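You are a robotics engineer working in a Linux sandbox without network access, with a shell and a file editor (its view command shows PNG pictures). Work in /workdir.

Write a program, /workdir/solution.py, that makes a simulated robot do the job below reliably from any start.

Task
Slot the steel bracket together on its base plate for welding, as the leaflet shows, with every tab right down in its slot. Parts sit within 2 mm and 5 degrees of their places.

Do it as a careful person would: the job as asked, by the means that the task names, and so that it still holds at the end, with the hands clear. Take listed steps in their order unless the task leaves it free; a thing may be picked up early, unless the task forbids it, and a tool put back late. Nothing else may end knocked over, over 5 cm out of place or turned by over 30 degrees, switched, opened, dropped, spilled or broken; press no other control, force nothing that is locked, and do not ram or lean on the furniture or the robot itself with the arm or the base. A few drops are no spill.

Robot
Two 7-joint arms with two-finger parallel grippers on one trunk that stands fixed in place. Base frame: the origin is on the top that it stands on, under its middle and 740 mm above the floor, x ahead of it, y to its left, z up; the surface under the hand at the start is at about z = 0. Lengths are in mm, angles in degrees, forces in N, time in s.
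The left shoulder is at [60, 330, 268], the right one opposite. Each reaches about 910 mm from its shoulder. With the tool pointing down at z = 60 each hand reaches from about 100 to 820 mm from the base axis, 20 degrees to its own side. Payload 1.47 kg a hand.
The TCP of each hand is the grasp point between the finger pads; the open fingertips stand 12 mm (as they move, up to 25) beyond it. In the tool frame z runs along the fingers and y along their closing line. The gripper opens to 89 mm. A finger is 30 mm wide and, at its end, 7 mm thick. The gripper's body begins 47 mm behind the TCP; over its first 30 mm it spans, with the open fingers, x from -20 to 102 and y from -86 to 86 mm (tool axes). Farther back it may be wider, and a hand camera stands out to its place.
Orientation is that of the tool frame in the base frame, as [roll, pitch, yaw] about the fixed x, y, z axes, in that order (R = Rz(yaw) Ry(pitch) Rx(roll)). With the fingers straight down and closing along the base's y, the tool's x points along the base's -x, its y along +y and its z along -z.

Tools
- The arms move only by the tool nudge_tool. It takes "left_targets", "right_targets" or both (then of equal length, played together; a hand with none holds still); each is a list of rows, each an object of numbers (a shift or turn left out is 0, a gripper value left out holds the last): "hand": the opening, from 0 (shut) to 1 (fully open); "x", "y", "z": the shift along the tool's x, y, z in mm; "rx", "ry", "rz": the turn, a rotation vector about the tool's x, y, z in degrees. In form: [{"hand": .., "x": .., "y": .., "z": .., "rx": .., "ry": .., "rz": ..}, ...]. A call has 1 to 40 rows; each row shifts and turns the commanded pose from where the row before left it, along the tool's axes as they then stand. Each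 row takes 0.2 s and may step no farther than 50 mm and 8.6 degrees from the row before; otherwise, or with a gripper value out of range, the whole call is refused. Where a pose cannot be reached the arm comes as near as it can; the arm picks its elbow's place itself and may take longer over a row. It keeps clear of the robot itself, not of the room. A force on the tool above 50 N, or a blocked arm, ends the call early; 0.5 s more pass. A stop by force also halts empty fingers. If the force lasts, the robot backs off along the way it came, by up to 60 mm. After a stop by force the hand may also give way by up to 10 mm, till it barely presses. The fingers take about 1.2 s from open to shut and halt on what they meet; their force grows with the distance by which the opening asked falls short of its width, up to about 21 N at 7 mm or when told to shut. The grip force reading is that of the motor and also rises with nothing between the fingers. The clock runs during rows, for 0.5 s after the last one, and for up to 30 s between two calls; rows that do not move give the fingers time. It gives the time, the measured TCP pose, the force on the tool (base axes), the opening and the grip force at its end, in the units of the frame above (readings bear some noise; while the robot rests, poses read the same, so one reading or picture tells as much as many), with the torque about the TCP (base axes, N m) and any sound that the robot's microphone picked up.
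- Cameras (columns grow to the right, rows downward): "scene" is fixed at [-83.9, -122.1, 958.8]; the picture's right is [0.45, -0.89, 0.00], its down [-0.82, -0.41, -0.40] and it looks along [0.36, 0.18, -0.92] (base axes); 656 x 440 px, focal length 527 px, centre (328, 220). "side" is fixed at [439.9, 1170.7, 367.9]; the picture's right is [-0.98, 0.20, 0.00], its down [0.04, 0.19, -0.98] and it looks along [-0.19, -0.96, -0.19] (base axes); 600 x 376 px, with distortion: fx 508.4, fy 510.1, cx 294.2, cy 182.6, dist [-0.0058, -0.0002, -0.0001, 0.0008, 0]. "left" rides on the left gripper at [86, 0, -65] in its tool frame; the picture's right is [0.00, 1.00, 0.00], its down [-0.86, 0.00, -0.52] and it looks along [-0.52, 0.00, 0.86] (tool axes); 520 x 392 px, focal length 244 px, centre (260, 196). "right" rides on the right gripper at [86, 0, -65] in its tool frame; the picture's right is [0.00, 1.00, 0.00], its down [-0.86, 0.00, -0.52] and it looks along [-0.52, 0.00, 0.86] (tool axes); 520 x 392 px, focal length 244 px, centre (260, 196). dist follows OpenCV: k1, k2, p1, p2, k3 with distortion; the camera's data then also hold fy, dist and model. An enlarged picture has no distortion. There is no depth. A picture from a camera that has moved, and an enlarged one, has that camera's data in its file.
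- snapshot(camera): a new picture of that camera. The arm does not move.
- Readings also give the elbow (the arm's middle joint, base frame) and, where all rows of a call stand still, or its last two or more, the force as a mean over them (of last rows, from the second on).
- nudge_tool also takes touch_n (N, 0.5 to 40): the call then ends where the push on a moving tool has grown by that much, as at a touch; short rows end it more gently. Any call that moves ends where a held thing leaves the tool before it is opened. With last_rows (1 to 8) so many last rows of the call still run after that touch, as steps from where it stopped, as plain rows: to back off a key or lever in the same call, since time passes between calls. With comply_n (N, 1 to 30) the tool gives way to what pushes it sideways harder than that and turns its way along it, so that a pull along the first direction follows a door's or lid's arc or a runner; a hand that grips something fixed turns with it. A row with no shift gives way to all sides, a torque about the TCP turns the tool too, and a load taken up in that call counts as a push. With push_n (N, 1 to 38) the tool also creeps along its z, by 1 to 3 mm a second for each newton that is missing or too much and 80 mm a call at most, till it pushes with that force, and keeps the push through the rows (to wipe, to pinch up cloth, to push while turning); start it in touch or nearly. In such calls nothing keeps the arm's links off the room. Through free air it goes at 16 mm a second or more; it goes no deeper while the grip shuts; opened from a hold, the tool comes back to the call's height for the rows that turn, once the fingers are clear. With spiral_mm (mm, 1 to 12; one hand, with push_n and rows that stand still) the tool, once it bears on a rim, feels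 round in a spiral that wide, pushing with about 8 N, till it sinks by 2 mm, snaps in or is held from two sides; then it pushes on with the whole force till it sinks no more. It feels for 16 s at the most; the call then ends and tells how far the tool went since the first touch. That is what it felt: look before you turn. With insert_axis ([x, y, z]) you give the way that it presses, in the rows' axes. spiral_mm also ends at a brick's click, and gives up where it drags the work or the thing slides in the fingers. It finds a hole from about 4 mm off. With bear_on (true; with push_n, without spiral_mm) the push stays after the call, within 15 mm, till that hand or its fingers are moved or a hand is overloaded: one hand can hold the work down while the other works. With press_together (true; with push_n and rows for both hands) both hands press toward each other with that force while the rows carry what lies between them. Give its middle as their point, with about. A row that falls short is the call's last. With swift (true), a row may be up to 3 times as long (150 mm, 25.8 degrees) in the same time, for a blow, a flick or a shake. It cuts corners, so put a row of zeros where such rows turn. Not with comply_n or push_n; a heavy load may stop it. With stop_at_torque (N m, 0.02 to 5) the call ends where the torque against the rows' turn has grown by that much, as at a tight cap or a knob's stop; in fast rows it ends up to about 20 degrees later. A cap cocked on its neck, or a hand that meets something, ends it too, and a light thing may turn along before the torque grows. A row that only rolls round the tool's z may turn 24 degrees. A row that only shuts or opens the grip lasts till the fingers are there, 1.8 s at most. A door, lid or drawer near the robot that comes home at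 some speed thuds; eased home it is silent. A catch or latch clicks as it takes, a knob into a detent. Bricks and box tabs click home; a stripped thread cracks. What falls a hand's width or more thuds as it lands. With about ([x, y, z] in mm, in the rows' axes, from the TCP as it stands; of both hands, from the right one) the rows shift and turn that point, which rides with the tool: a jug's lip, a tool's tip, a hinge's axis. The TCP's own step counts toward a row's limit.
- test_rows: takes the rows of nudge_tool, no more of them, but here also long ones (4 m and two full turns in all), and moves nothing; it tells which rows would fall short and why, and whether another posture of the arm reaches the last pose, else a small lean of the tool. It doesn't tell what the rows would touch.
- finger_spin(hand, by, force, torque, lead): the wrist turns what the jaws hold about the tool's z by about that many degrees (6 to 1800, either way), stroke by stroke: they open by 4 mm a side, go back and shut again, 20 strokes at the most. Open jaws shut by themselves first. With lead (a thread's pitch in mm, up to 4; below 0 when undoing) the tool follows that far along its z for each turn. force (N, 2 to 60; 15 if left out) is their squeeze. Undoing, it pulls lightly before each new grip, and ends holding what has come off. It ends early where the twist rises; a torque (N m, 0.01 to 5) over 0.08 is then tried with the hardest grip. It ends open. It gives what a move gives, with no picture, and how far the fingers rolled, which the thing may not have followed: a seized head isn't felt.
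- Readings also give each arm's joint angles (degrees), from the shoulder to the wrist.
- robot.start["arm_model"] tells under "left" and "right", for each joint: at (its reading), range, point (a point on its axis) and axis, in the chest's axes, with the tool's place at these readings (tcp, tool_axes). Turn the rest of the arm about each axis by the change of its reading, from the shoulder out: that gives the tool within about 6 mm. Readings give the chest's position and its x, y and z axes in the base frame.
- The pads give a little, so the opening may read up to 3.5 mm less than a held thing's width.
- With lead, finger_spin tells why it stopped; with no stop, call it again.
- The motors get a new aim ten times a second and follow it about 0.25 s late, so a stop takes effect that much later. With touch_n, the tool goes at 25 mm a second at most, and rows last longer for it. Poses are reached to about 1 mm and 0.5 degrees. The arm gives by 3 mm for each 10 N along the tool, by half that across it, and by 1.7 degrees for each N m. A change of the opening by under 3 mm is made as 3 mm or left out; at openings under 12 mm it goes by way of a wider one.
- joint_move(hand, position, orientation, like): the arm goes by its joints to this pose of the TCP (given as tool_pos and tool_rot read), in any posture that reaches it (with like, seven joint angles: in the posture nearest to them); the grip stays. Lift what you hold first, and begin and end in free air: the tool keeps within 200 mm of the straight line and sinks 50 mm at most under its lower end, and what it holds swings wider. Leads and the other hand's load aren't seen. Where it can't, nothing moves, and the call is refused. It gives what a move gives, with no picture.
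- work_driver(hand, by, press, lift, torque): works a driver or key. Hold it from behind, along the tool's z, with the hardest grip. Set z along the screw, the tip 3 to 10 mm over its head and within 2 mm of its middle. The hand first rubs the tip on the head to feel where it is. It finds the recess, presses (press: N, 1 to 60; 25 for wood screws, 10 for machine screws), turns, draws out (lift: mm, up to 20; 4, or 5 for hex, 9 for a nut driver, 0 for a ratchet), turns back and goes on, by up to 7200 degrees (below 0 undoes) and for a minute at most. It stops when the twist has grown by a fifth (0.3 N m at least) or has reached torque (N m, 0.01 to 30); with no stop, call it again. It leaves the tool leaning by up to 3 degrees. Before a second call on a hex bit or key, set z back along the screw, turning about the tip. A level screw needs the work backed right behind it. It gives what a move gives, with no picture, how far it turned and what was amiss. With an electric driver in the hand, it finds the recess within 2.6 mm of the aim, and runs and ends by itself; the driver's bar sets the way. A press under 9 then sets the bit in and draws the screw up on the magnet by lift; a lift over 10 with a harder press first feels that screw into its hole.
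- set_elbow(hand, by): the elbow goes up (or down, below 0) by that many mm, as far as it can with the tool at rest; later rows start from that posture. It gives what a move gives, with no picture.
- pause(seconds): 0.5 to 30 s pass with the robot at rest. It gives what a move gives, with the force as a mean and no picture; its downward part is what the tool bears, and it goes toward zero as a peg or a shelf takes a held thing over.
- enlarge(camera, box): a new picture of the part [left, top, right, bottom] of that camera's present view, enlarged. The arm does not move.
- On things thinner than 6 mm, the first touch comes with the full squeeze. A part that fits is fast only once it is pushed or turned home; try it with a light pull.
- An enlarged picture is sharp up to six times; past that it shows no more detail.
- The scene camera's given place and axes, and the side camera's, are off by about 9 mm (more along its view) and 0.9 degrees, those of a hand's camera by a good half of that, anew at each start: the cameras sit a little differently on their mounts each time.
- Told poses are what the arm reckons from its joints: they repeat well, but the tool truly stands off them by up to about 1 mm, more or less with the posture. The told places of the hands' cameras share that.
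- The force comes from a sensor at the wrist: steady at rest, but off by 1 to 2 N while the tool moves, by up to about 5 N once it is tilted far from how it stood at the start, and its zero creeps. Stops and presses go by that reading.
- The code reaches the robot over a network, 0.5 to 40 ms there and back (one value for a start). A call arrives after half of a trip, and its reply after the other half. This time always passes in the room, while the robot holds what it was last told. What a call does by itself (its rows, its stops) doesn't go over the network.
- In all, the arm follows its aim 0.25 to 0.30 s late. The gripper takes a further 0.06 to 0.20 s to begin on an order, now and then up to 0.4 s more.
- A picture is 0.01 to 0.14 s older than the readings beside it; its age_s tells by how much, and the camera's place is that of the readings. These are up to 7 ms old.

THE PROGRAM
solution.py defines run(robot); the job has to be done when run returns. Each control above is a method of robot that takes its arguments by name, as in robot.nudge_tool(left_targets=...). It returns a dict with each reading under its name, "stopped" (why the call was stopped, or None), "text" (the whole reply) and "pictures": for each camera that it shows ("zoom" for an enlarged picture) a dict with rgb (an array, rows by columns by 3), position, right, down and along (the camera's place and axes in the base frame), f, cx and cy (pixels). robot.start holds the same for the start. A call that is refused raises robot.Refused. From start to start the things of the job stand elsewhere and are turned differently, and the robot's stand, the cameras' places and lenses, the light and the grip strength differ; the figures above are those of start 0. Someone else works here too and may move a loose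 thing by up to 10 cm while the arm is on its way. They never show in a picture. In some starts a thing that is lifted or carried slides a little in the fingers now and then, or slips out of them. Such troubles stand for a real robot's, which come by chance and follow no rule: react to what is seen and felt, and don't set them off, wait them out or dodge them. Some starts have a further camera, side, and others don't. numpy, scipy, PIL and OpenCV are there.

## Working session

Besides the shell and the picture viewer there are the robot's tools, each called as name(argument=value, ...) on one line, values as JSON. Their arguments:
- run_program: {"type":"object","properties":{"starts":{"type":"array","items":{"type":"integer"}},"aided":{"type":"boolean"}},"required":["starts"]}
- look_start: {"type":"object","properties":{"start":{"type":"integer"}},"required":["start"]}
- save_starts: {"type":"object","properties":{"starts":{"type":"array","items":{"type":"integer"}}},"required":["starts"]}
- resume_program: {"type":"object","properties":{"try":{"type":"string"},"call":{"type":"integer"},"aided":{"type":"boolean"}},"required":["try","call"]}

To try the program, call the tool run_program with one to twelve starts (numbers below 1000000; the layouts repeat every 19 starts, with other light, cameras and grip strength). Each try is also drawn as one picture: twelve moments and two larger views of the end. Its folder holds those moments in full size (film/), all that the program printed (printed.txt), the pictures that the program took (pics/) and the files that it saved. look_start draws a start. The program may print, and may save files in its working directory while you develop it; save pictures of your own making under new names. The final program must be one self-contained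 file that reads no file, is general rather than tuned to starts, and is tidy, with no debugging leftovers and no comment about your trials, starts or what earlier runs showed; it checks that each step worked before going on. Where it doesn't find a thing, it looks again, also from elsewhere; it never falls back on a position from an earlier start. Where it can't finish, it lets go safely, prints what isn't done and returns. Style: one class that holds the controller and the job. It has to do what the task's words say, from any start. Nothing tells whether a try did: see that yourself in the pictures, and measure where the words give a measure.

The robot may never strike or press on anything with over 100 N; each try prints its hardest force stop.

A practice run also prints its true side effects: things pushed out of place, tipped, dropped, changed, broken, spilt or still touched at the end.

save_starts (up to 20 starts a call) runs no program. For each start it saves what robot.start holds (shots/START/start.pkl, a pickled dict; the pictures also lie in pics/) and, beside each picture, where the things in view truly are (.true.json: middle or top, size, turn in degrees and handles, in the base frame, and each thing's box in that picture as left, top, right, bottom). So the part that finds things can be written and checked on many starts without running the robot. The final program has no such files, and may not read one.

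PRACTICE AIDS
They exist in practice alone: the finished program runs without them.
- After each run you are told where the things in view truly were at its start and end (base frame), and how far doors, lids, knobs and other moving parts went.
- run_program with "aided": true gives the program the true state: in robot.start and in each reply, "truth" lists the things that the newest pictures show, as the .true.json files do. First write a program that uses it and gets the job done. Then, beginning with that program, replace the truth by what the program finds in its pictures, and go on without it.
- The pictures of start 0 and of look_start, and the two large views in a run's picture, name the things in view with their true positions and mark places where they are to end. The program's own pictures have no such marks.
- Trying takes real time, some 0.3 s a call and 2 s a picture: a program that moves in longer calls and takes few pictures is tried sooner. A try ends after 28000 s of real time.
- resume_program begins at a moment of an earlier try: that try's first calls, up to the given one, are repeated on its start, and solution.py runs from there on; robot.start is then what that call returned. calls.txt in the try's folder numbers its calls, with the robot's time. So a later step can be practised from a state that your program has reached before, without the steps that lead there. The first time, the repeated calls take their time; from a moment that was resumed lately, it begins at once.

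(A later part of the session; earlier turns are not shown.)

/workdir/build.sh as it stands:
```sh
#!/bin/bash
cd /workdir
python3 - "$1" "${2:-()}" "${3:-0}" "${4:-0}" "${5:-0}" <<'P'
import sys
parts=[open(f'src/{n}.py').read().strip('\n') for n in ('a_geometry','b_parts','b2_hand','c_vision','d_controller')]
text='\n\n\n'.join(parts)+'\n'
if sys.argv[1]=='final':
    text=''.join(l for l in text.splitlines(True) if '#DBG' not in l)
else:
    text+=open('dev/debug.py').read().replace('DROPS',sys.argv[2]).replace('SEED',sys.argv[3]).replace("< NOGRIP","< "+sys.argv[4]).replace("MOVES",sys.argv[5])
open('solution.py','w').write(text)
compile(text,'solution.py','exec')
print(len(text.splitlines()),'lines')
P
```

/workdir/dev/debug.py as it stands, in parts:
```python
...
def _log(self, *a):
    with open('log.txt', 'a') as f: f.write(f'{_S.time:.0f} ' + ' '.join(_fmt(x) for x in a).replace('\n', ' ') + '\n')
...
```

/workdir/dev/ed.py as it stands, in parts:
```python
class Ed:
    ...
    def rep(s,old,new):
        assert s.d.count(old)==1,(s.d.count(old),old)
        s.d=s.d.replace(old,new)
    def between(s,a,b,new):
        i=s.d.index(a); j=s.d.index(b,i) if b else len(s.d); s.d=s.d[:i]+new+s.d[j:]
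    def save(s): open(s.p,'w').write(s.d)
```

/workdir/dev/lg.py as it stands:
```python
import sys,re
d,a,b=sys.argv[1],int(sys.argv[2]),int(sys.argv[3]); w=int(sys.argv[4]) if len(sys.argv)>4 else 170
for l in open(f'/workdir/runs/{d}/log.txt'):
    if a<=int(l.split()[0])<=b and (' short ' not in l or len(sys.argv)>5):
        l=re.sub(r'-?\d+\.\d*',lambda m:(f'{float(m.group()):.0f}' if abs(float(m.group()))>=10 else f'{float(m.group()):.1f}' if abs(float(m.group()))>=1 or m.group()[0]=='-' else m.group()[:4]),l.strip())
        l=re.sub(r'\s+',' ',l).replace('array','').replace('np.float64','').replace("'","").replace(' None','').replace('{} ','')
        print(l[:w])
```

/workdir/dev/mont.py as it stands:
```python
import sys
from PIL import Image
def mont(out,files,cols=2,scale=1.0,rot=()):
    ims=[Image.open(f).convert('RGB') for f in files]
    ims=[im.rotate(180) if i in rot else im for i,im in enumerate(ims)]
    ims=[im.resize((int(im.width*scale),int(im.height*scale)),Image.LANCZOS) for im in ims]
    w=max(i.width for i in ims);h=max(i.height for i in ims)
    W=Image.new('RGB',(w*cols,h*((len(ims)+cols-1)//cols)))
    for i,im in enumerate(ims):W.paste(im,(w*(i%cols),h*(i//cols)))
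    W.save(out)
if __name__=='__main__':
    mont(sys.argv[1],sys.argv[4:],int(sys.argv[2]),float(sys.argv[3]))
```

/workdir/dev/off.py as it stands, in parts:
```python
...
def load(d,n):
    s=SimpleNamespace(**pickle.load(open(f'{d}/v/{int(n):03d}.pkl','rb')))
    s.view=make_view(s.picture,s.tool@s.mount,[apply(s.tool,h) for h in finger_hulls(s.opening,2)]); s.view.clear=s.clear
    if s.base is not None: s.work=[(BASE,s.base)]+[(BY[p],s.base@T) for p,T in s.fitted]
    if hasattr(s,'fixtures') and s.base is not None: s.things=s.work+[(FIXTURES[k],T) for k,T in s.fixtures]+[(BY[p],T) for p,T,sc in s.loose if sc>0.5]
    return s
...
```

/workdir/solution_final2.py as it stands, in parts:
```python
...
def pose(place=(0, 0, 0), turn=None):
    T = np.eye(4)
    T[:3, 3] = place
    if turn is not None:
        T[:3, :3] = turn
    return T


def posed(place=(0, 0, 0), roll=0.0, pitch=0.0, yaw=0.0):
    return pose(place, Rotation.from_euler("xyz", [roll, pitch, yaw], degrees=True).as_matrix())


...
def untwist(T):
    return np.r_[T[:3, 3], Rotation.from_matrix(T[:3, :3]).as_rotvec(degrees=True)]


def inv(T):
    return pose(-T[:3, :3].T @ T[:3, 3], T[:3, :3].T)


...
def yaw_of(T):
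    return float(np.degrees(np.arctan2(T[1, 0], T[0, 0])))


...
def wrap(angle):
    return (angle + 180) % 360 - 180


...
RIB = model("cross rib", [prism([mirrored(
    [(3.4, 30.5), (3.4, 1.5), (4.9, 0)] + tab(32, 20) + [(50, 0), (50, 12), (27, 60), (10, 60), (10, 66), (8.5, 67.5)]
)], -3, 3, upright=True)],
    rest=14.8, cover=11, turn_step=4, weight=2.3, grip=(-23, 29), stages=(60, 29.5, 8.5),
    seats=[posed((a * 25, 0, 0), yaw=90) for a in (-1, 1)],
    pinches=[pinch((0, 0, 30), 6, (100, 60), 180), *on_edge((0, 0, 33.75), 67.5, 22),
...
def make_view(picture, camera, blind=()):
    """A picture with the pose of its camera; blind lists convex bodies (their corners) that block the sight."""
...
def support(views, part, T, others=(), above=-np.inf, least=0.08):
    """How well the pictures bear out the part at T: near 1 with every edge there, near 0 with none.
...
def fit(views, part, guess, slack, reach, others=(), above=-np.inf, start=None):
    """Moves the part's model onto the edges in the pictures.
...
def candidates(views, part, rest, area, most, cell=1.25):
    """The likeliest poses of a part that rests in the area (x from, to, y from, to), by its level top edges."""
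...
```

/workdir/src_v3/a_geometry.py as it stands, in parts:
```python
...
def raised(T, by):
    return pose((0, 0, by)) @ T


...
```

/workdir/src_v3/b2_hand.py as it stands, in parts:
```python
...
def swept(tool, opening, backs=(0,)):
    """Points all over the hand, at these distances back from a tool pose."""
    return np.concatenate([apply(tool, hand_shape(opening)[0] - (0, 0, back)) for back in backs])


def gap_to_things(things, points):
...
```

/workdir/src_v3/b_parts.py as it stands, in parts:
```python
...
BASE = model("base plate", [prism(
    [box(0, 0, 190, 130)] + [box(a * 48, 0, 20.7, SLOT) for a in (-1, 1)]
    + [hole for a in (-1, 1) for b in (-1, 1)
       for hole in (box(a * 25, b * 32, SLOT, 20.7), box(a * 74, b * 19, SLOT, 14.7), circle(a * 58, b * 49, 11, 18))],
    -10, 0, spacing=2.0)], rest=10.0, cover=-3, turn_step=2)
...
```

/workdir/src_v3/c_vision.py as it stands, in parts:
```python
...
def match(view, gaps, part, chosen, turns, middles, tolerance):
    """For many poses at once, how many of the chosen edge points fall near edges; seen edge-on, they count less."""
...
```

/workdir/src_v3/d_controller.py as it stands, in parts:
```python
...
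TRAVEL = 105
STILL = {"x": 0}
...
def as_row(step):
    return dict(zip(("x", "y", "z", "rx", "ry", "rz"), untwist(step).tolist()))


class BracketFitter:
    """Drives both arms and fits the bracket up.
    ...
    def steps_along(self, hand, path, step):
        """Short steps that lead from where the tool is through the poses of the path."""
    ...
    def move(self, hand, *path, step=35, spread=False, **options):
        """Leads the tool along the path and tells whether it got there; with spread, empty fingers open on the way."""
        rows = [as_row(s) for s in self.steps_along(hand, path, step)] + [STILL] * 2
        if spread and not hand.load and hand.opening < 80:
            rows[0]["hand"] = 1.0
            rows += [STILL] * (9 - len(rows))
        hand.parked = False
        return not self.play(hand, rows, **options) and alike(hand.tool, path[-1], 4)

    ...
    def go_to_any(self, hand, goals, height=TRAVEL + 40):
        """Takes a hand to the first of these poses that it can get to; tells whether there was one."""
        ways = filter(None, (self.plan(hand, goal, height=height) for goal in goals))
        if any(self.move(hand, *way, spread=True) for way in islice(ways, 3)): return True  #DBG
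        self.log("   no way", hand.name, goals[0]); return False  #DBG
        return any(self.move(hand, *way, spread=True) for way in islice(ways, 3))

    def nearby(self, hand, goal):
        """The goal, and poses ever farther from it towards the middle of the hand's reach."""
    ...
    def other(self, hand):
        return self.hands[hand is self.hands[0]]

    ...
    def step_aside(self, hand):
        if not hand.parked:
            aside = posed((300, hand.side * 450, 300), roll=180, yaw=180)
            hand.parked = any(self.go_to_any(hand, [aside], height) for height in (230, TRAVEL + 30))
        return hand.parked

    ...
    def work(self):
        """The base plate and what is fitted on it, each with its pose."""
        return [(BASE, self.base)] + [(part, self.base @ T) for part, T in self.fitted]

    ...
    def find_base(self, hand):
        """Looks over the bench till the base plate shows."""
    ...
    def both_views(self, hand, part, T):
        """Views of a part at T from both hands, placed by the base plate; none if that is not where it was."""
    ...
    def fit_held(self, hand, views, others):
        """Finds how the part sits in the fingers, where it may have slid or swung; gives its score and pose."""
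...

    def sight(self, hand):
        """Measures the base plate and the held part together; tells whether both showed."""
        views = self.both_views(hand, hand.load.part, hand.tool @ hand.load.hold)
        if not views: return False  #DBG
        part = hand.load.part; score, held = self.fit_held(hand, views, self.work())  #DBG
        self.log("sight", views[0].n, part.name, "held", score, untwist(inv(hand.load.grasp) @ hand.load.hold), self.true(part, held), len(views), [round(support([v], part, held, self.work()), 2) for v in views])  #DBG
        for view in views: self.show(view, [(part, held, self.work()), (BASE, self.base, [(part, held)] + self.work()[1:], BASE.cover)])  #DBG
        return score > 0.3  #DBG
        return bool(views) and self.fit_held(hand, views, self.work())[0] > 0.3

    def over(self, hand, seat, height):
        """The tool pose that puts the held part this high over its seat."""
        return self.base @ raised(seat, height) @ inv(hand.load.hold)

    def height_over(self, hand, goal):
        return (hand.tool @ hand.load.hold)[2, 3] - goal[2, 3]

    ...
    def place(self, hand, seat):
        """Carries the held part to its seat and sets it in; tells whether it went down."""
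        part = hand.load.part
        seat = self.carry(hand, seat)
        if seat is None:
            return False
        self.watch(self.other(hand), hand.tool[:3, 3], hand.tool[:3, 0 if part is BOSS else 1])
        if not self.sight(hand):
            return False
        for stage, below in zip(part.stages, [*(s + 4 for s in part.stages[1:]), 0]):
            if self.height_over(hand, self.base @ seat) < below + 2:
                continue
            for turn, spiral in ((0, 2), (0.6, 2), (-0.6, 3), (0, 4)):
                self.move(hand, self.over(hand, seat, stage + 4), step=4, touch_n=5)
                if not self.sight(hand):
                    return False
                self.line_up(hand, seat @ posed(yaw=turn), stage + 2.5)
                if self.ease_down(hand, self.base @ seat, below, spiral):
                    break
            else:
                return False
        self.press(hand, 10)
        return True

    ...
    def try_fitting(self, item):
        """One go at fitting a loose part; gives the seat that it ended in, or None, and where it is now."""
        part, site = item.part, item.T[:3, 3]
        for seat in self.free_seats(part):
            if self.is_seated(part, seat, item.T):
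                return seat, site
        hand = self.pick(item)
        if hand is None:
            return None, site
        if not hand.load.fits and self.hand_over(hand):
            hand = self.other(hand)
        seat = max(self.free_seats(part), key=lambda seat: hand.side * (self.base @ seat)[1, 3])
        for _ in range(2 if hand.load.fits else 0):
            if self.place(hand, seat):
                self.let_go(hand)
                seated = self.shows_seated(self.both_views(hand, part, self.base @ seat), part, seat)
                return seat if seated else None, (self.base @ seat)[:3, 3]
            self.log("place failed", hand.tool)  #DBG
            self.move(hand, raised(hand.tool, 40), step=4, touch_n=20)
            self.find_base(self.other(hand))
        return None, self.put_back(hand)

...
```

View /tmp/a.png

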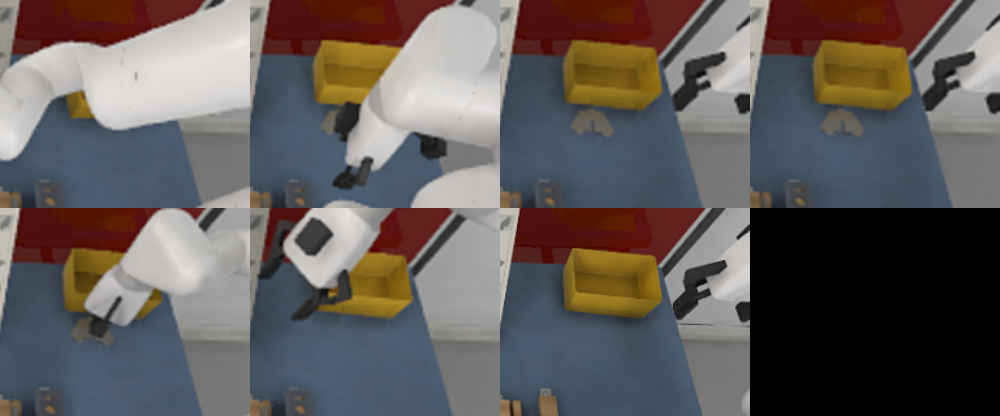

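```bash
cd /workdir/runs/033_start42/pics && python3 /workdir/dev/mont.py /tmp/a.png 4 0.75 127_zoom.png 128_zoom.png 138_zoom.png 139_zoom.png 144_zoom.png 145_zoom.png 153_zoom.png 154_zoom.png 162_zoom.png 163_zoom.png 173_zoom.png 174_zoom.png
```

```text
(no output)
```

View /tmp/a.png

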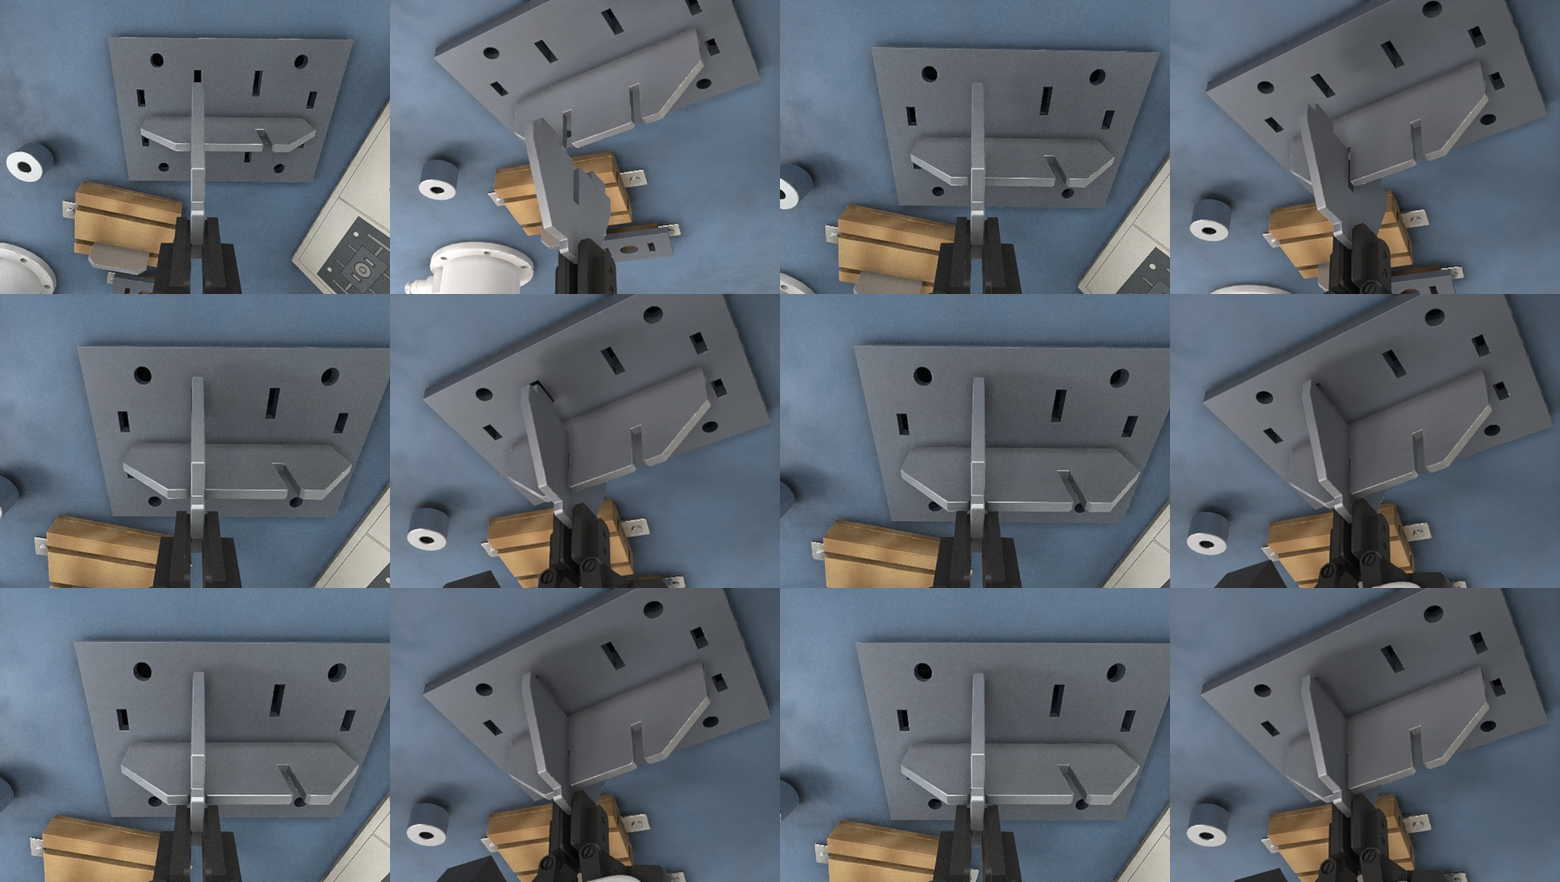

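```bash
cd /workdir && cat > /tmp/an.py <<'E'
import sys,json,cv2,numpy as np
sys.path.insert(0,'/workdir')
import importlib.util
sp=importlib.util.spec_from_file_location('s','/workdir/solution_final2.py'); S=importlib.util.module_from_spec(sp); sp.loader.exec_module(S)
from types import SimpleNamespace
np.set_printoptions(precision=1,suppress=True,linewidth=200)
d='/workdir/runs/033_start42/pics/'
def view(n):
    j=json.load(open(d+f'{n:03d}_zoom.json')); j['rgb']=cv2.imread(d+f'{n:03d}_zoom.png')[:,:,::-1]
    return S.make_view(j,S.pose(j['position'],np.array([j['right'],j['down'],j['along']]).T))
base=S.posed((280,-40,10),yaw=14)
for pair in ((127,128),(130,131),(138,139),(144,145),(153,154),(162,163),(173,174)):
    vs=[view(n) for n in pair]; cam=vs[0].camera.copy()
    for v in vs:
        c=[(S.support([v],S.BASE,T,[(S.WEB,T)],-3),T) for T in (S.fit([v],S.BASE,T,(6,6,8,2,2,2),5,[(S.WEB,T)],-3) for T in S.candidates([v],S.BASE,10,S.BENCH,3,1.5))]
        s,T=max(c,key=lambda x:x[0])
        if abs(S.wrap(S.yaw_of(T)-14))>90: T=T@S.posed(yaw=180)
        T=S.fit([v],S.BASE,T,(6,6,8,2,2,2),2,[(S.WEB,T)],-3)
        v.camera=base@S.inv(T)@v.camera
    seat=base@S.RIB.seats[0]; oth=[(S.BASE,base),(S.WEB,base)]
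    r=[]
    for h in (list(range(0,24,4)) if pair[0]>140 else range(28,110,5)):
        for p in (-8,0,8):
            T=S.fit(vs,S.RIB,seat@S.posed((0,0,h),pitch=p),(4,2,4,1,4,1),3,oth); r.append((S.support(vs,S.RIB,T,oth),T))
    s,T=max(r,key=lambda x:x[0])
    tool=vs[0].camera@S.inv(S.MOUNT)
    print(pair,round(s,2),'rib vs seat',S.untwist(S.inv(seat)@T),'tool in rib',(S.inv(T)@tool)[:3,3],'tool z',tool[2,3].round(1))
E
python3 /tmp/an.py
```

```text
(127, 128) 0.57 rib vs seat [-5.4  0.6 70.   0.4 -0.3 -0.2] tool in rib [-7.8  0.9 85.1] tool z 165.1
(130, 131) 0.58 rib vs seat [ 0.2 -0.5 64.2 -0.1 -0.2 -0.3] tool in rib [-7.8  0.8 85.3] tool z 159.4
(138, 139) 0.57 rib vs seat [ 0.2  0.1 33.7  0.2  0.   0.2] tool in rib [-8.1  0.8 85. ] tool z 128.7
(144, 145) 0.58 rib vs seat [ 0.9 -0.5 12.2 -0.1 -0.3 -0.3] tool in rib [-8.   0.8 85.2] tool z 107.4
(153, 154) 0.56 rib vs seat [-0.7  0.4  4.3 -0.4  0.6 -0.2] tool in rib [-8.3  0.6 85.4] tool z 99.8
(162, 163) 0.45 rib vs seat [-0.6  0.3  4.1 -0.8  0.2 -0.4] tool in rib [-14.2   0.6  84.8] tool z 99.0
(173, 174) 0.55 rib vs seat [-0.8  0.1  3.5 -0.6 -1.2 -0.5] tool in rib [-9.   0.6 85.8] tool z 99.2
```

```bash
cd /workdir && ./build.sh dev
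```

```text
1641 lines
```

run_program(starts=[42], aided=true)

```text
start 42: the program ran to its end; ended at 660 s after 351 calls; force stops 0; side effects: none; picture: runs/034_start42/film.png
truly, at the start (base frame, mm): slotted base plate middle [280.0, -40.0, 5.0], turned -166.0 degrees; long web middle [210.0, 165.0, 40.0], turned 0.0 degrees; cross rib middle [210.0, 215.0, 44.0], turned 0.0 degrees; end plate middle [210.0, 265.0, 29.0], turned 0.0 degrees; cross rib middle [210.0, -165.0, 44.0], turned 0.0 degrees; end plate middle [210.0, -215.0, 29.0], turned 0.0 degrees; top plate middle [250.0, -300.0, 16.0], turned 0.0 degrees; round boss middle [111.0, -124.0, 15.0], turned 147.0 degrees; leaflet middle [512.0, 17.0, 133.0], turned -88.0 degrees; parts bin middle [550.0, -470.0, 35.0], turned -87.0 degrees; arc screen middle [730.0, 0.0, 194.0], turned 0.0 degrees
truly, at the end (base frame, mm): slotted base plate middle [280.0, -40.0, 5.0], turned -166.0 degrees; long web middle [280.0, -39.0, 35.0], turned 14.0 degrees; cross rib middle [304.0, -33.0, 39.0], turned 104.0 degrees; end plate middle [352.0, -22.0, 24.0], turned 105.0 degrees; cross rib middle [256.0, -45.0, 39.0], turned -76.0 degrees; end plate middle [208.0, -57.0, 24.0], turned -75.0 degrees; top plate middle [280.0, -39.0, 74.0], turned 14.0 degrees; round boss middle [280.0, -39.0, 86.0], turned -138.0 degrees; parts bin middle [550.0, 470.0, 35.0], turned -93.0 degrees; parts bin middle [550.0, -470.0, 35.0], turned -87.0 degrees
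The bracket is fitted up, every part right down.
```

```bash
cd /workdir && python3 - <<'E'
import re,glob,numpy as np
np.set_printoptions(precision=0,suppress=True,linewidth=200)
R=[]
for p in glob.glob('runs/0[23]*/log.txt'):
    if '029_' in p: continue
    seen=set()
    for l in open(p):
        m=re.match(r'(\d+) sight \d+ (.*?) held (\S+) \[([^\]]*)\]',l)
        if m:
            v=np.array(m[4].split(),float); R.append((p.split('/')[1],m[1],m[2],m[3],v))
print(len(R))
big=[r for r in R if np.linalg.norm(r[4][:3])>9 or abs(r[4][4])>8]
last=None
for r in big:
    if (r[0],r[2])!=last: print(*r)
    last=(r[0],r[2])
E
cd runs/033_start42/pics && python3 /workdir/dev/mont.py /tmp/a.png 3 0.7 099_zoom.png 114_zoom.png 118_zoom.png 127_zoom.png 128_zoom.png 131_zoom.png
```

```text
831
021_start14 1658 end plate 0.69 [ -0.   0. -14.   0.  -0.   0.]
034_start42 263 cross rib 0.64 [ -1.   0. -24.   0.   0.  -0.]
021_start15 168 long web 0.73 [  1.  -1. -13.  -1.  -0.   1.]
027_start21 727 end plate 0.75 [-13.   0.  -6.  -0.  20.   0.]
025_start17 122 long web 0.75 [ -1.  -0. -25.  -1.  -0.   0.]
020_start16 634 cross rib 0.65 [-5. -0. -5. -0.  8. -0.]
027_start2 181 long web 0.62 [  2.   0. -17.   0.  -0.   0.]
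031_start26 362 end plate 0.73 [ -1.   0. -17.  -0.  -0.   0.]
```

View /tmp/a.png

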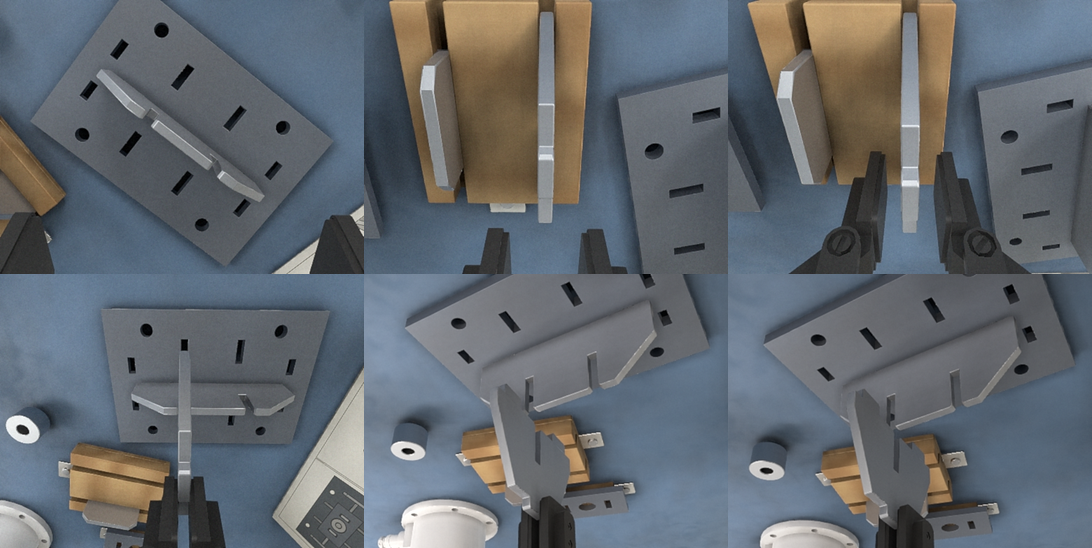

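```bash
cd /workdir && grep -E "calibrate|measure" runs/034_start42/log.txt | cut -c1-170 | head -5; python3 dev/lg.py runs/034_start42 248 292 215 | grep -v "base " | head -40
```

```text
23 calibrate left [ -2.76   2.     2.99   0.73   0.07   0.1  279.35 -39.71  14.43] res 1.04
44 calibrate right [ -1.39  -3.95  -9.49   0.25   0.15  -0.29 279.57 -39.94  13.91] res 1.58
131 measure [19, 20] long web 0.74 [-0.13  0.16 -0.47  0.36  0.08  0.2 ] (0, array([-0.74,  0.47,  0.27]), 0.6, 0)
218 measure [32, 33] cross rib 0.65 [-0.5  -0.11 -0.38 -0.12  0.2   0.05] (0, array([-0.09,  0.17,  0.1 ]), -0.5, 0)
284    play right 5 {'push_n': 10, 'insert_axis': [-0.0017453283658983086, -0.005235955856592882, 0.9999847691815926], 'spiral_mm': 2} [260.9 -68.4  87.5 179.8  -1.3 104.Traceback (most recent call last):
  File "/workdir/dev/lg.py", line 3, in <module>
    for l in open(f'/workdir/runs/{d}/log.txt'):
             ~~~~^^^^^^^^^^^^^^^^^^^^^^^^^^^^^^
FileNotFoundError: [Errno 2] No such file or directory: '/workdir/runs/runs/034_start42/log.txt'
```

```bash
cd /workdir && python3 dev/lg.py 034_start42 258 316 200 | grep -v " base " | head -40; sed -i 's/tool=vs\[0\].camera@S.inv(S.MOUNT)/tool=vs[0].camera@S.inv(S.MOUNT@S.twist([-1.39,-3.95,-9.49,0.25,0.15,-0.29]))/' /tmp/an.py; python3 /tmp/an.py
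```

```text
263 play left 40 [310 120 268 180 28 75] [ 0.02 -0.2 -0.0] 88 E [-57 379 537] [ 23 -35 -1.0 146 30 68 86]
263 sight 37 cross rib held 0.64 [ -1.2 0.2 -24 0.18 0.38 -0.3] (0, ([-0.5, -0.3 , 0.16]), -0.7, 0) 2 [0.69, 0.61]
265 play right 4 {touch_n: 5} [ 262 -67 153 -180 -0.3 104] [-0.3 -0.1 -2.5] 5.9 E [ 56 -398 558] [ 72 -22 -19 151 -9.0 50 -44]
265 sight 39 cross rib held 0.67 [ -1.1 0.21 -25 0.18 0.17 -0.3] (0, ([ 0.14, -0.2, 0.02]), -0.3, 0) 2 [0.7, 0.62]
267 play right 3 {touch_n: 5} [260 -67 151 180 -0.1 105] [-0.3 -0.2 -2.6] 5.9 E [ 56 -398 558] [ 72 -22 -19 152 -10 50 -44]
268 play right 3 {touch_n: 5} [260 -66 151 180 -0.5 104] [-0.3 -0.1 -2.6] 5.9 E [ 55 -399 558] [ 72 -23 -19 152 -9.0 50 -44]
269 play right 3 {touch_n: 5} [ 261 -67 151 -180 -0.5 104] [-0.4 -0.1 -2.5] 5.9 E [ 56 -398 558] [ 72 -22 -20 151 -9.0 50 -44]
270 play right 3 {touch_n: 5} [260 -66 152 180 0.2 105] [-0.4 -0.1 -2.7] 5.9 E [ 56 -397 558] [ 72 -22 -19 151 -10 50 -44]
275 play right 22 {touch_n: 5} [260 -67 122 180 0.2 105] [-0.4 -0.0 -2.6] 5.9 E [ 63 -378 562] [ 72 -18 -20 154 -9.0 44 -45]
275 ease 33
276 play right 3 {touch_n: 5} [ 261 -67 122 -180 -0.5 104] [-1.4 -0.2 -2.6 ] 5.9 E [ 63 -379 562] [ 72 -18 -20 154 -8.0 44 -45]
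276 sight 41 cross rib held 0.66 [ -1.1 0.26 -24 0.23 0.24 -0.3] (0, ([-0.6 , -0.0, 0.18]), -0.1, 0) 2 [0.7, 0.61]
277 play right 3 {touch_n: 5} [261 -67 121 180 -0.3 104] [-1.0 -0.1 -2.6] 5.9 E [ 63 -379 562] [ 72 -18 -20 154 -9.0 43 -45]
279 play right 16 {touch_n: 5} [261 -67 116 180 -0.3 104] [-0.5 -0.1 -2.7] 5.9 E [ 63 -376 562] [ 72 -18 -20 154 -9.0 42 -45] stopped in row 6 (right hand): the force on the tool changed by as much as
279 ease 28
281 play right 5 {push_n: 7, insert_axis: [-0.0, -0.0, 0.99]} [261 -67 104 180 -0.1 104] [-0.4 -0.6 -2.2] 5.9 E [ 67 -366 563] [ 72 -16 -20 155 -8.0 40 -45]
281 ease 16
284 play right 5 {push_n: 10, insert_axis: [-0.0, -0.0, 0.99], spiral_mm: 2} [261 -68 88 180 -1.3 104] [-1.3 -1.8 2.6] 5.9 E [ 71 -356 564] [ 72 -14 -21 157 -7.0 35 -47] stopped in row 5 (right hand):
284 ease -0.8
285 play right 5 {push_n: 10, insert_axis: [-0.0, -0.0, 0.99]} [262 -68 88 180 -1.4 104] [-1.7 -4.0 7.4] 5.9 E [ 71 -355 564] [ 72 -14 -21 157 -7.0 35 -47]
287 play right 4 [261 -68 88 180 -1.3 104] [-0.6 -0.0 -0.5] 16 E [ 71 -356 564] [ 72 -14 -21 157 -7.0 35 -47]
291 play right 9 {touch_n: 6} [261 -69 146 180 -1.3 104] [-0.4 -0.1 -0.5] 16 E [ 53 -398 558] [ 70 -23 -18 153 -8.0 48 -46]
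291 measure [43, 44] cross rib 0.64 [-0.6 0.11 -0.7 0.06 -0.1 -0.0] (0, ([-0.4, 0.08, -0.0]), -0.1, 0)
295 play right 18 [ 299 -450 299 180 0.1 -180] [-0.5 -0.3 -0.5 ] 89 E [ -35 -600 349] [ 64 -82 -41 135 -46 115 -147]
303 play left 43 [ 228 226 204 180 -25 -180] [-0.3 -0.1 -0.2] 88 E [ 73 562 455] [ 83 -57 -51 149 -20 92 -122]
304 play left 43 [ 228 225 203 -180 -25 -180] [-0.3 -0.2 -0.4] 88 E [ 73 562 454] [ 83 -57 -51 149 -20 92 -122]
304 confirm 45 end plate 0.75 [210 265 15 0. 0. 0.44] (0, ([ 0.07, 0.01, -0.5]), 0.4, 0)
304 ways 932
304 grip left [ 233 265 52 -180 0. -180] tips [23 -0.0 13] 6 24 True cost 0.55 beyond 0
307 play left 8 [ 232 265 125 -180 -0.2 -180] [ 0.32 -0.1 -0.5] 88 E [-42 592 367] [ 61 -78 -45 174 -44 82 -123]
310 play left 4 [ 233 265 125 -180 -0.1 -180] [ 0.18 0.09 -0.0] 24 E [-42 592 367] [ 61 -78 -45 174 -44 82 -123]
310 confirm 46 end plate 0.78 [210 265 15 0. 0. 0.24] (0, ([-0.1, -0.1, -0.5]), 0.2, 0)
311 play left 3 [ 233 265 125 -180 -0.1 -179] [0.1 0.07 0.01] 24 E [-41 591 369] [ 61 -77 -45 174 -44 81 -122]
315 play left 18 {touch_n: 6} [ 232 266 53 -180 0.2 -180] [ 0.15 -0.0 -0.2] 24 E [-37 570 414] [ 58 -65 -62 181 -63 64 -121]
315 confirm 47 end plate 0.78 [210 265 15 0. 0. 0.29] (0, ([-0.3, -0.5, -0.5]), 0.3, 0)
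(127, 128) 0.57 rib vs seat [-5.4  0.6 70.   0.4 -0.3 -0.2] tool in rib [-16.4  -0.1  79.5] tool z 159.3
(130, 131) 0.58 rib vs seat [ 0.2 -0.5 64.2 -0.1 -0.2 -0.3] tool in rib [-16.4  -0.1  79.6] tool z 153.7
(138, 139) 0.57 rib vs seat [ 0.2  0.1 33.7  0.2  0.   0.2] tool in rib [-16.7  -0.2  79.4] tool z 123.1
(144, 145) 0.58 rib vs seat [ 0.9 -0.5 12.2 -0.1 -0.3 -0.3] tool in rib [-16.6  -0.1  79.6] tool z 101.7
(153, 154) 0.56 rib vs seat [-0.7  0.4  4.3 -0.4  0.6 -0.2] tool in rib [-16.8  -0.3  79.6] tool z 94.1
(162, 163) 0.45 rib vs seat [-0.6  0.3  4.1 -0.8  0.2 -0.4] tool in rib [-22.5  -0.3  78.7] tool z 92.9
(173, 174) 0.55 rib vs seat [-0.8  0.1  3.5 -0.6 -1.2 -0.5] tool in rib [-17.4  -0.3  79.9] tool z 93.1
```

```bash
cd /workdir && cat > /tmp/t4.py <<'E'
import sys; sys.path.insert(0,'dev')
from ed import Ed
e=Ed()
e.rep('''        rows = [as_row(s) for s in self.steps_along(hand, path, step)] + [STILL] * 2
''','''        rows = [as_row(s) for s in self.steps_along(hand, path, min(step, 20) if hand.load else step)] + [STILL] * 2
''')
e.rep('''            aside = posed((300, hand.side * 450, 300), roll=180, yaw=180)
            hand.parked = any(self.go_to_any(hand, [aside], height) for height in (230, TRAVEL + 30))
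''','''            z, heights = (190, [190]) if hand.load else (300, [230, TRAVEL + 30])
            aside = posed((300, hand.side * 450, z), roll=180, yaw=180)
            hand.parked = any(self.go_to_any(hand, [aside], height) for height in heights)
''')
e.between('''    def sight(self, hand):''','''    def over(''','''    def sight(self, hand, seat):
        """Measures the base plate and the held part; tells whether both showed and the fingers will clear the work."""
        load = hand.load
        views = self.both_views(hand, load.part, hand.tool @ load.hold)
        if not views or self.fit_held(hand, views, self.work())[0] < 0.3:
            return False
        load.fits = gap_to_things(self.work(), swept(self.over(hand, seat, 0), load.width + 10)) > 1
        part, held = load.part, hand.tool @ load.hold  #DBG
        self.log("sight", views[0].n, part.name, "held", load.clearness, untwist(inv(load.grasp) @ load.hold), self.true(part, held), len(views), "gap", gap_to_things(self.work(), swept(self.over(hand, seat, 0), load.width + 10)))  #DBG
        for view in views: self.show(view, [(part, held, self.work()), (BASE, self.base, [(part, held)] + self.work()[1:], BASE.cover)])  #DBG
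        return load.fits

''')
e.rep('''        if not self.sight(hand):
            return False
        for stage''','''        if not self.sight(hand, seat):
            return False
        for stage''')
e.rep('''                if not self.sight(hand):
''','''                if not self.sight(hand, seat):
''')
e.rep('''                    break
            else:
                return False
''','''                    break
                rise = stage + 4 - self.height_over(hand, self.base @ seat)
                self.move(hand, raised(hand.tool, rise), step=3, touch_n=20)
            else:
                return False
''')
e.rep('''        for _ in range(2 if hand.load.fits else 0):
''','''        for again in (False, True):
            if not hand.load.fits:
                break
            if again:
                self.find_base(self.other(hand))
''')
e.rep('''            self.move(hand, raised(hand.tool, 40), step=4, touch_n=20)
            self.find_base(self.other(hand))
''','''            self.move(hand, raised(hand.tool, 40), step=4, touch_n=20)
''')
e.save()
open('dev/debug.py','a').write('''
_approach, _pick = BracketFitter.approach, BracketFitter.pick
_BAD = SimpleNamespace(done=set(), shift=None)
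def _pk(self, item):
    key = len(self.fitted)
    _BAD.shift = None
    if MOVES == 2 and key not in _BAD.done and key in (1, 2, 3, 4) and not item.views:
        _BAD.done.add(key)
        rng = np.random.default_rng(int(self.robot.start['pictures']['scene']['rgb'].sum()) + key)
        _BAD.shift = pose((rng.uniform(3.5, 9), 0, -rng.choice([0, 14, 24 if key < 3 else 14])))
        _log(self, 'FORCED bad grip', _BAD.shift)
    r = _pick(self, item)
    _BAD.shift = None
    return r
BracketFitter.pick = _pk
BracketFitter.approach = lambda self, tool: _approach(self, tool if _BAD.shift is None else tool @ _BAD.shift)
''')
E
python3 /tmp/t4.py && ./build.sh dev "()" 0 0 2 && sed -n '/def try_fitting/,/def fit_up/p' src/d_controller.py
```

```text
1665 lines
    def try_fitting(self, item):
        """One go at fitting a loose part; gives the seat that it ended in, or None, and where it is now."""
        part, site = item.part, item.T[:3, 3]
        for seat in self.free_seats(part):
            if self.is_seated(part, seat, item.T):
                return seat, site
        hand = self.pick(item)
        if hand is None:
            return None, site
        if not hand.load.fits and self.hand_over(hand):
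            hand = self.other(hand)
        seat = max(self.free_seats(part), key=lambda seat: hand.side * (self.base @ seat)[1, 3])
        for again in (False, True):
            if not hand.load.fits:
                break
            if again:
                self.find_base(self.other(hand))
            if self.place(hand, seat):
                self.let_go(hand)
                seated = self.shows_seated(self.both_views(hand, part, self.base @ seat), part, seat)
                return seat if seated else None, (self.base @ seat)[:3, 3]
            self.log("place failed", hand.tool)  #DBG
            self.move(hand, raised(hand.tool, 40), step=4, touch_n=20)
        return None, self.put_back(hand)

    def fit_up(self, part, site=None):
```

run_program(starts=[42,1002,1003,1005], aided=true)

```text
start 42: the program ran to its end; ended at 2142 s after 1134 calls; force stops 0; side effects: none; picture: runs/035_start42/film.png
truly, at the start (base frame, mm): slotted base plate middle [280.0, -40.0, 5.0], turned -166.0 degrees; long web middle [210.0, 165.0, 40.0], turned 0.0 degrees; cross rib middle [210.0, 215.0, 44.0], turned 0.0 degrees; end plate middle [210.0, 265.0, 29.0], turned 0.0 degrees; cross rib middle [210.0, -165.0, 44.0], turned 0.0 degrees; end plate middle [210.0, -215.0, 29.0], turned 0.0 degrees; top plate middle [250.0, -300.0, 16.0], turned 0.0 degrees; round boss middle [111.0, -124.0, 15.0], turned 147.0 degrees; leaflet middle [512.0, 17.0, 133.0], turned -88.0 degrees; parts bin middle [550.0, -470.0, 35.0], turned -87.0 degrees; arc screen middle [730.0, 0.0, 194.0], turned 0.0 degrees
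truly, at the end (base frame, mm): slotted base plate middle [280.0, -40.0, 5.0], turned -166.0 degrees; long web middle [280.0, -39.0, 35.0], turned 14.0 degrees; cross rib middle [304.0, -33.0, 39.0], turned 105.0 degrees; end plate middle [351.0, -22.0, 24.0], turned 105.0 degrees; cross rib middle [256.0, -45.0, 39.0], turned -76.0 degrees; end plate middle [208.0, -58.0, 24.0], turned -76.0 degrees; top plate middle [280.0, -40.0, 74.0], turned 14.0 degrees; round boss middle [280.0, -40.0, 86.0], turned 146.0 degrees; parts bin middle [550.0, 470.0, 35.0], turned -93.0 degrees; parts bin middle [550.0, -470.0, 35.0], turned -87.0 degrees
The bracket is fitted up, every part right down.

start 1002: the program ran to its end; ended at 129 s after 76 calls; force stops 0; side effects: none; picture: runs/035_start1002/film.png
truly, at the start (base frame, mm): slotted base plate middle [224.0, 46.0, 5.0], turned 66.0 degrees; long web middle [260.0, 215.0, 40.0], turned 0.0 degrees; cross rib middle [260.0, 265.0, 44.0], turned 0.0 degrees; end plate middle [260.0, 315.0, 29.0], turned 0.0 degrees; cross rib middle [260.0, -115.0, 44.0], turned 0.0 degrees; end plate middle [260.0, -165.0, 29.0], turned 0.0 degrees; top plate middle [300.0, -250.0, 16.0], turned 0.0 degrees; round boss middle [420.0, -303.0, 15.0], turned 11.0 degrees; leaflet middle [520.0, 34.0, 133.0], turned -100.0 degrees
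truly, at the end (base frame, mm): slotted base plate middle [224.0, 46.0, 5.0], turned 66.0 degrees; long web middle [260.0, 215.0, 40.0], turned 0.0 degrees; cross rib middle [260.0, 265.0, 44.0], turned 0.0 degrees; end plate middle [260.0, 315.0, 29.0], turned 0.0 degrees; cross rib middle [260.0, -115.0, 44.0], turned 0.0 degrees; end plate middle [260.0, -165.0, 29.0], turned 0.0 degrees; top plate middle [300.0, -250.0, 16.0], turned 0.0 degrees; round boss middle [420.0, -303.0, 15.0], turned 11.0 degrees; parts bin middle [600.0, -420.0, 35.0], turned -87.0 degrees; parts bin middle [600.0, 520.0, 35.0], turned -93.0 degrees
Stopped: the right camera could not be calibrated
Not done: long web, cross rib, cross rib, end plate, end plate, top plate, round boss

start 1003: the program ran to its end; ended at 1425 s after 626 calls; force stops 0; side effects: none; picture: runs/035_start1003/film.png
truly, at the start (base frame, mm): slotted base plate middle [250.0, 88.0, 5.0], turned -33.0 degrees; long web middle [260.0, 215.0, 40.0], turned 0.0 degrees; cross rib middle [260.0, 265.0, 44.0], turned 0.0 degrees; end plate middle [260.0, 315.0, 29.0], turned 0.0 degrees; cross rib middle [260.0, -115.0, 44.0], turned 0.0 degrees; end plate middle [260.0, -165.0, 29.0], turned 0.0 degrees; top plate middle [300.0, -250.0, 16.0], turned 0.0 degrees; round boss middle [218.0, -203.0, 15.0], turned 96.0 degrees; leaflet middle [521.0, 95.0, 133.0], turned -97.0 degrees; arc screen middle [780.0, 50.0, 194.0], turned 0.0 degrees
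truly, at the end (base frame, mm): slotted base plate middle [250.0, 88.0, 5.0], turned -33.0 degrees; long web middle [250.0, 88.0, 35.0], turned -33.0 degrees; cross rib middle [229.0, 101.0, 39.0], turned 57.0 degrees; end plate middle [188.0, 128.0, 24.0], turned 57.0 degrees; cross rib middle [270.0, 74.0, 39.0], turned -123.0 degrees; end plate middle [312.0, 48.0, 24.0], turned -123.0 degrees; top plate middle [250.0, 88.0, 74.0], turned -33.0 degrees; round boss middle [250.0, 88.0, 86.0], turned 161.0 degrees; parts bin middle [600.0, -420.0, 35.0], turned -87.0 degrees; parts bin middle [600.0, 520.0, 35.0], turned -93.0 degrees
The bracket is fitted up, every part right down.

start 1005: the program ran to its end; ended at 1420 s after 677 calls; force stops 0; side effects: none; picture: runs/035_start1005/film.png
truly, at the start (base frame, mm): slotted base plate middle [318.0, 97.0, 5.0], turned 127.0 degrees; long web middle [310.0, 265.0, 40.0], turned 0.0 degrees; cross rib middle [310.0, 315.0, 44.0], turned 0.0 degrees; end plate middle [310.0, 365.0, 29.0], turned 0.0 degrees; cross rib middle [310.0, -65.0, 44.0], turned 0.0 degrees; end plate middle [310.0, -115.0, 29.0], turned 0.0 degrees; top plate middle [350.0, -200.0, 16.0], turned 0.0 degrees; round boss middle [160.0, -202.0, 15.0], turned -31.0 degrees; leaflet middle [586.0, 225.0, 133.0], turned -102.0 degrees; arc screen middle [830.0, 100.0, 194.0], turned 0.0 degrees
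truly, at the end (base frame, mm): slotted base plate middle [318.0, 97.0, 5.0], turned 127.0 degrees; long web middle [318.0, 97.0, 35.0], turned -53.0 degrees; cross rib middle [303.0, 117.0, 39.0], turned 37.0 degrees; end plate middle [273.0, 156.0, 24.0], turned 37.0 degrees; cross rib middle [333.0, 77.0, 39.0], turned 37.0 degrees; end plate middle [363.0, 38.0, 24.0], turned 37.0 degrees; top plate middle [318.0, 98.0, 74.0], turned -53.0 degrees; round boss middle [318.0, 98.0, 86.0], turned 21.0 degrees; leaflet middle [586.0, 225.0, 133.0], turned -102.0 degrees
The bracket is fitted up, every part right down.
```

```bash
cd /workdir && python3 dev/lg.py 035_start1002 0 130 175 | grep -v short | head -44; grep short runs/035_start1002/log.txt | head -5 | cut -c1-230
```

```text
3 play left 13 [ 300 450 300 -180 0. -180 ] [-0.2 0.48 -0.3 ] 89 E [-100 522 429] [ 43 -65 -40 137 -36 99 -163]
6 play right 12 [ 300 -450 300 -180 0.1 -180] [-0.1 -0.3 -0.1] 89 E [-100 -522 429] [ 42 -65 -40 137 -36 99 -164]
10 play left 16 [295 41 242 180 -25 180 ] [ 0.17 -0.7 -0.2] 89 E [ 92 318 564] [ 72 -5.0 -30 119 14 84 -142]
10 search_base 1 0.81 [226 46 4.4 -0.1 0.18 65 ]
13 play left 7 [252 47 149 180 -25 180 ] [ 0.11 -0.2 -0.7] 89 E [ 89 317 564] [ 72 -5.0 -27 135 17 68 -143]
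13 search_base 2 0.92 [225 46 4.9 -0.3 0.25 65]
18 play left 14 [ 210 22 147 -180 -2.8 -125] [ 0.04 -0.0 -0.1] 89 E [ 46 376 562] [ 68 -19 -5.0 151 1.0 47 -62]
18 search_base 3 0.87 [226 49 6.1 -0.1 0.02 65]
22 play left 14 [ 216 70 148 -180 -25 -70] [-0.1 -0.1 0.05] 89 E [-40 476 507] [ 56 -47 2.0 177 16 26 -25]
22 search_base 4 0.92 [222 47 4.7 -0.2 -0.1 65]
22 calibrate left [ -1.6 -1.6 -5.4 0.02 0.32 -0.3 223 46 65] res 0.98
28 play left 23 [ 300 450 299 180 -0.3 -180] [0.03 0.16 0.14] 89 E [-40 595 359] [ 62 -80 -41 135 -45 114 -148]
33 play right 19 [248 46 148 180 -25 180] [0.17 0.15 0.68] 89 E [ 101 -248 551] [ 77 8.0 -24 121 25 69 -140]
33 search_base 5 0.87 [230 53 22 -0.1 -0.6 65]
37 play right 14 [ 208 69 148 -180 -3.3 125] [ 0.15 -0.1 0.24] 89 E [ 77 -298 564] [ 82 -3.0 -13 135 3.0 46 -58]
37 search_base 6 0.43 [230 49 18 0.88 -3.5 66]
42 play right 14 [215 22 148 180 -25 70] [-0.1 0.45 0.22] 89 E [ 42 -391 559] [ 70 -22 -4.0 164 1.0 14 -6.0]
42 search_base 7 0.87 [227 39 22 -0.6 -0.1 65]
48 play right 23 [ 297 -450 301 -180 0.2 180] [ 0.05 -0.4 0.25] 89 E [ -2.0 -617 319] [ 72 -88 -39 134 -48 123 -141]
53 play right 19 [237 46 244 180 -25 180 ] [0.12 0. 0.58] 89 E [ 191 -348 535] [ 149 -25 -85 115 -2.0 78 -112]
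53 search_base 8 0.71 [230 54 22 -0.2 -0.6 65]
56 play right 7 [ 256 54 148 -180 -25 -180] [0.21 0. 0.26] 89 E [ 227 -325 514] [ 164 -31 -103 120 -9.0 65 -114]
56 search_base 9 0.87 [229 53 22 -0.0 -0.7 65 ]
61 play right 14 [214 77 148 180 -3.0 125] [-0.0 -0.1 0.34] 89 E [ 94 -296 562] [136 -4.0 -68 133 -2.0 47 -55]
61 search_base 10 0.34 [230 50 15 1.3 -1.9 65]
65 play right 14 [ 220 30 148 -180 -25 70] [-0.1 -0.0 0.54] 89 E [ 94 -402 555] [ 94 -23 -34 160 -30 16 16]
65 search_base 11 0.88 [227 39 22 -0.6 -0.0 65 ]
72 play right 23 [ 301 -450 300 180 0. 180] [-0.0 -0.5 0.16] 89 E [ 89 -626 260] [ 90 -100 -32 130 -52 138 -127]
76 play right 19 [ 243 54 241 -180 -25 -180] [ 0.24 -0.1 0.85] 89 E [ 307 -368 429] [159 -59 -78 111 -32 88 -87]
76 search_base 12 0.71 [230 53 22 0.05 -0.6 65]
79 play right 7 [ 255 53 149 -180 -25 -180 ] [ 0.04 -0.2 0.55] 89 E [ 321 -370 405] [160 -62 -88 117 -39 78 -90]
79 search_base 13 0.87 [229 53 22 -0.0 -0.6 65]
84 play right 14 [214 77 148 180 -3.0 125 ] [ 0.12 -0.0 0.08] 89 E [ 233 -339 510] [160 -35 -85 131 -40 58 -27]
84 search_base 14 0.33 [230 50 16 0.55 -1.9 65]
89 play right 14 [ 221 30 149 -180 -25 70] [-0.2 0.23 0.36] 89 E [ 152 -429 533] [114 -31 -57 158 -55 24 34]
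89 search_base 15 0.88 [227 39 22 -0.5 0. 65]
95 play right 23 [ 298 -450 302 -180 0. 180] [ 0.24 -0.7 0.31] 89 E [ 146 -613 232] [ 102 -106 -25 129 -52 148 -117]
100 play right 19 [244 54 242 180 -25 180] [-0.0 -0.2 0.82] 89 E [ 338 -360 369] [164 -73 -72 110 -43 96 -78]
100 search_base 16 0.72 [230 54 22 0.09 -0.6 65]
103 play right 7 [ 254 53 148 -180 -25 -180] [ 0.27 -0.1 0.49] 89 E [ 348 -369 332] [162 -79 -81 116 -52 89 -81]
103 search_base 17 0.87 [229 53 22 0.02 -0.6 65]
107 play right 14 [ 214 77 148 -180 -3.1 125] [ 0.18 -0.3 0.21] 89 E [ 308 -348 431] [164 -58 -81 128 -58 74 -14]
107 search_base 18 0.32 [230 50 15 1.9 -1.4 65]
112 play right 14 [221 30 149 180 -25 70] [0.07 0.23 0.31] 89 E [ 256 -468 444] [133 -57 -71 155 -78 49 47]
```

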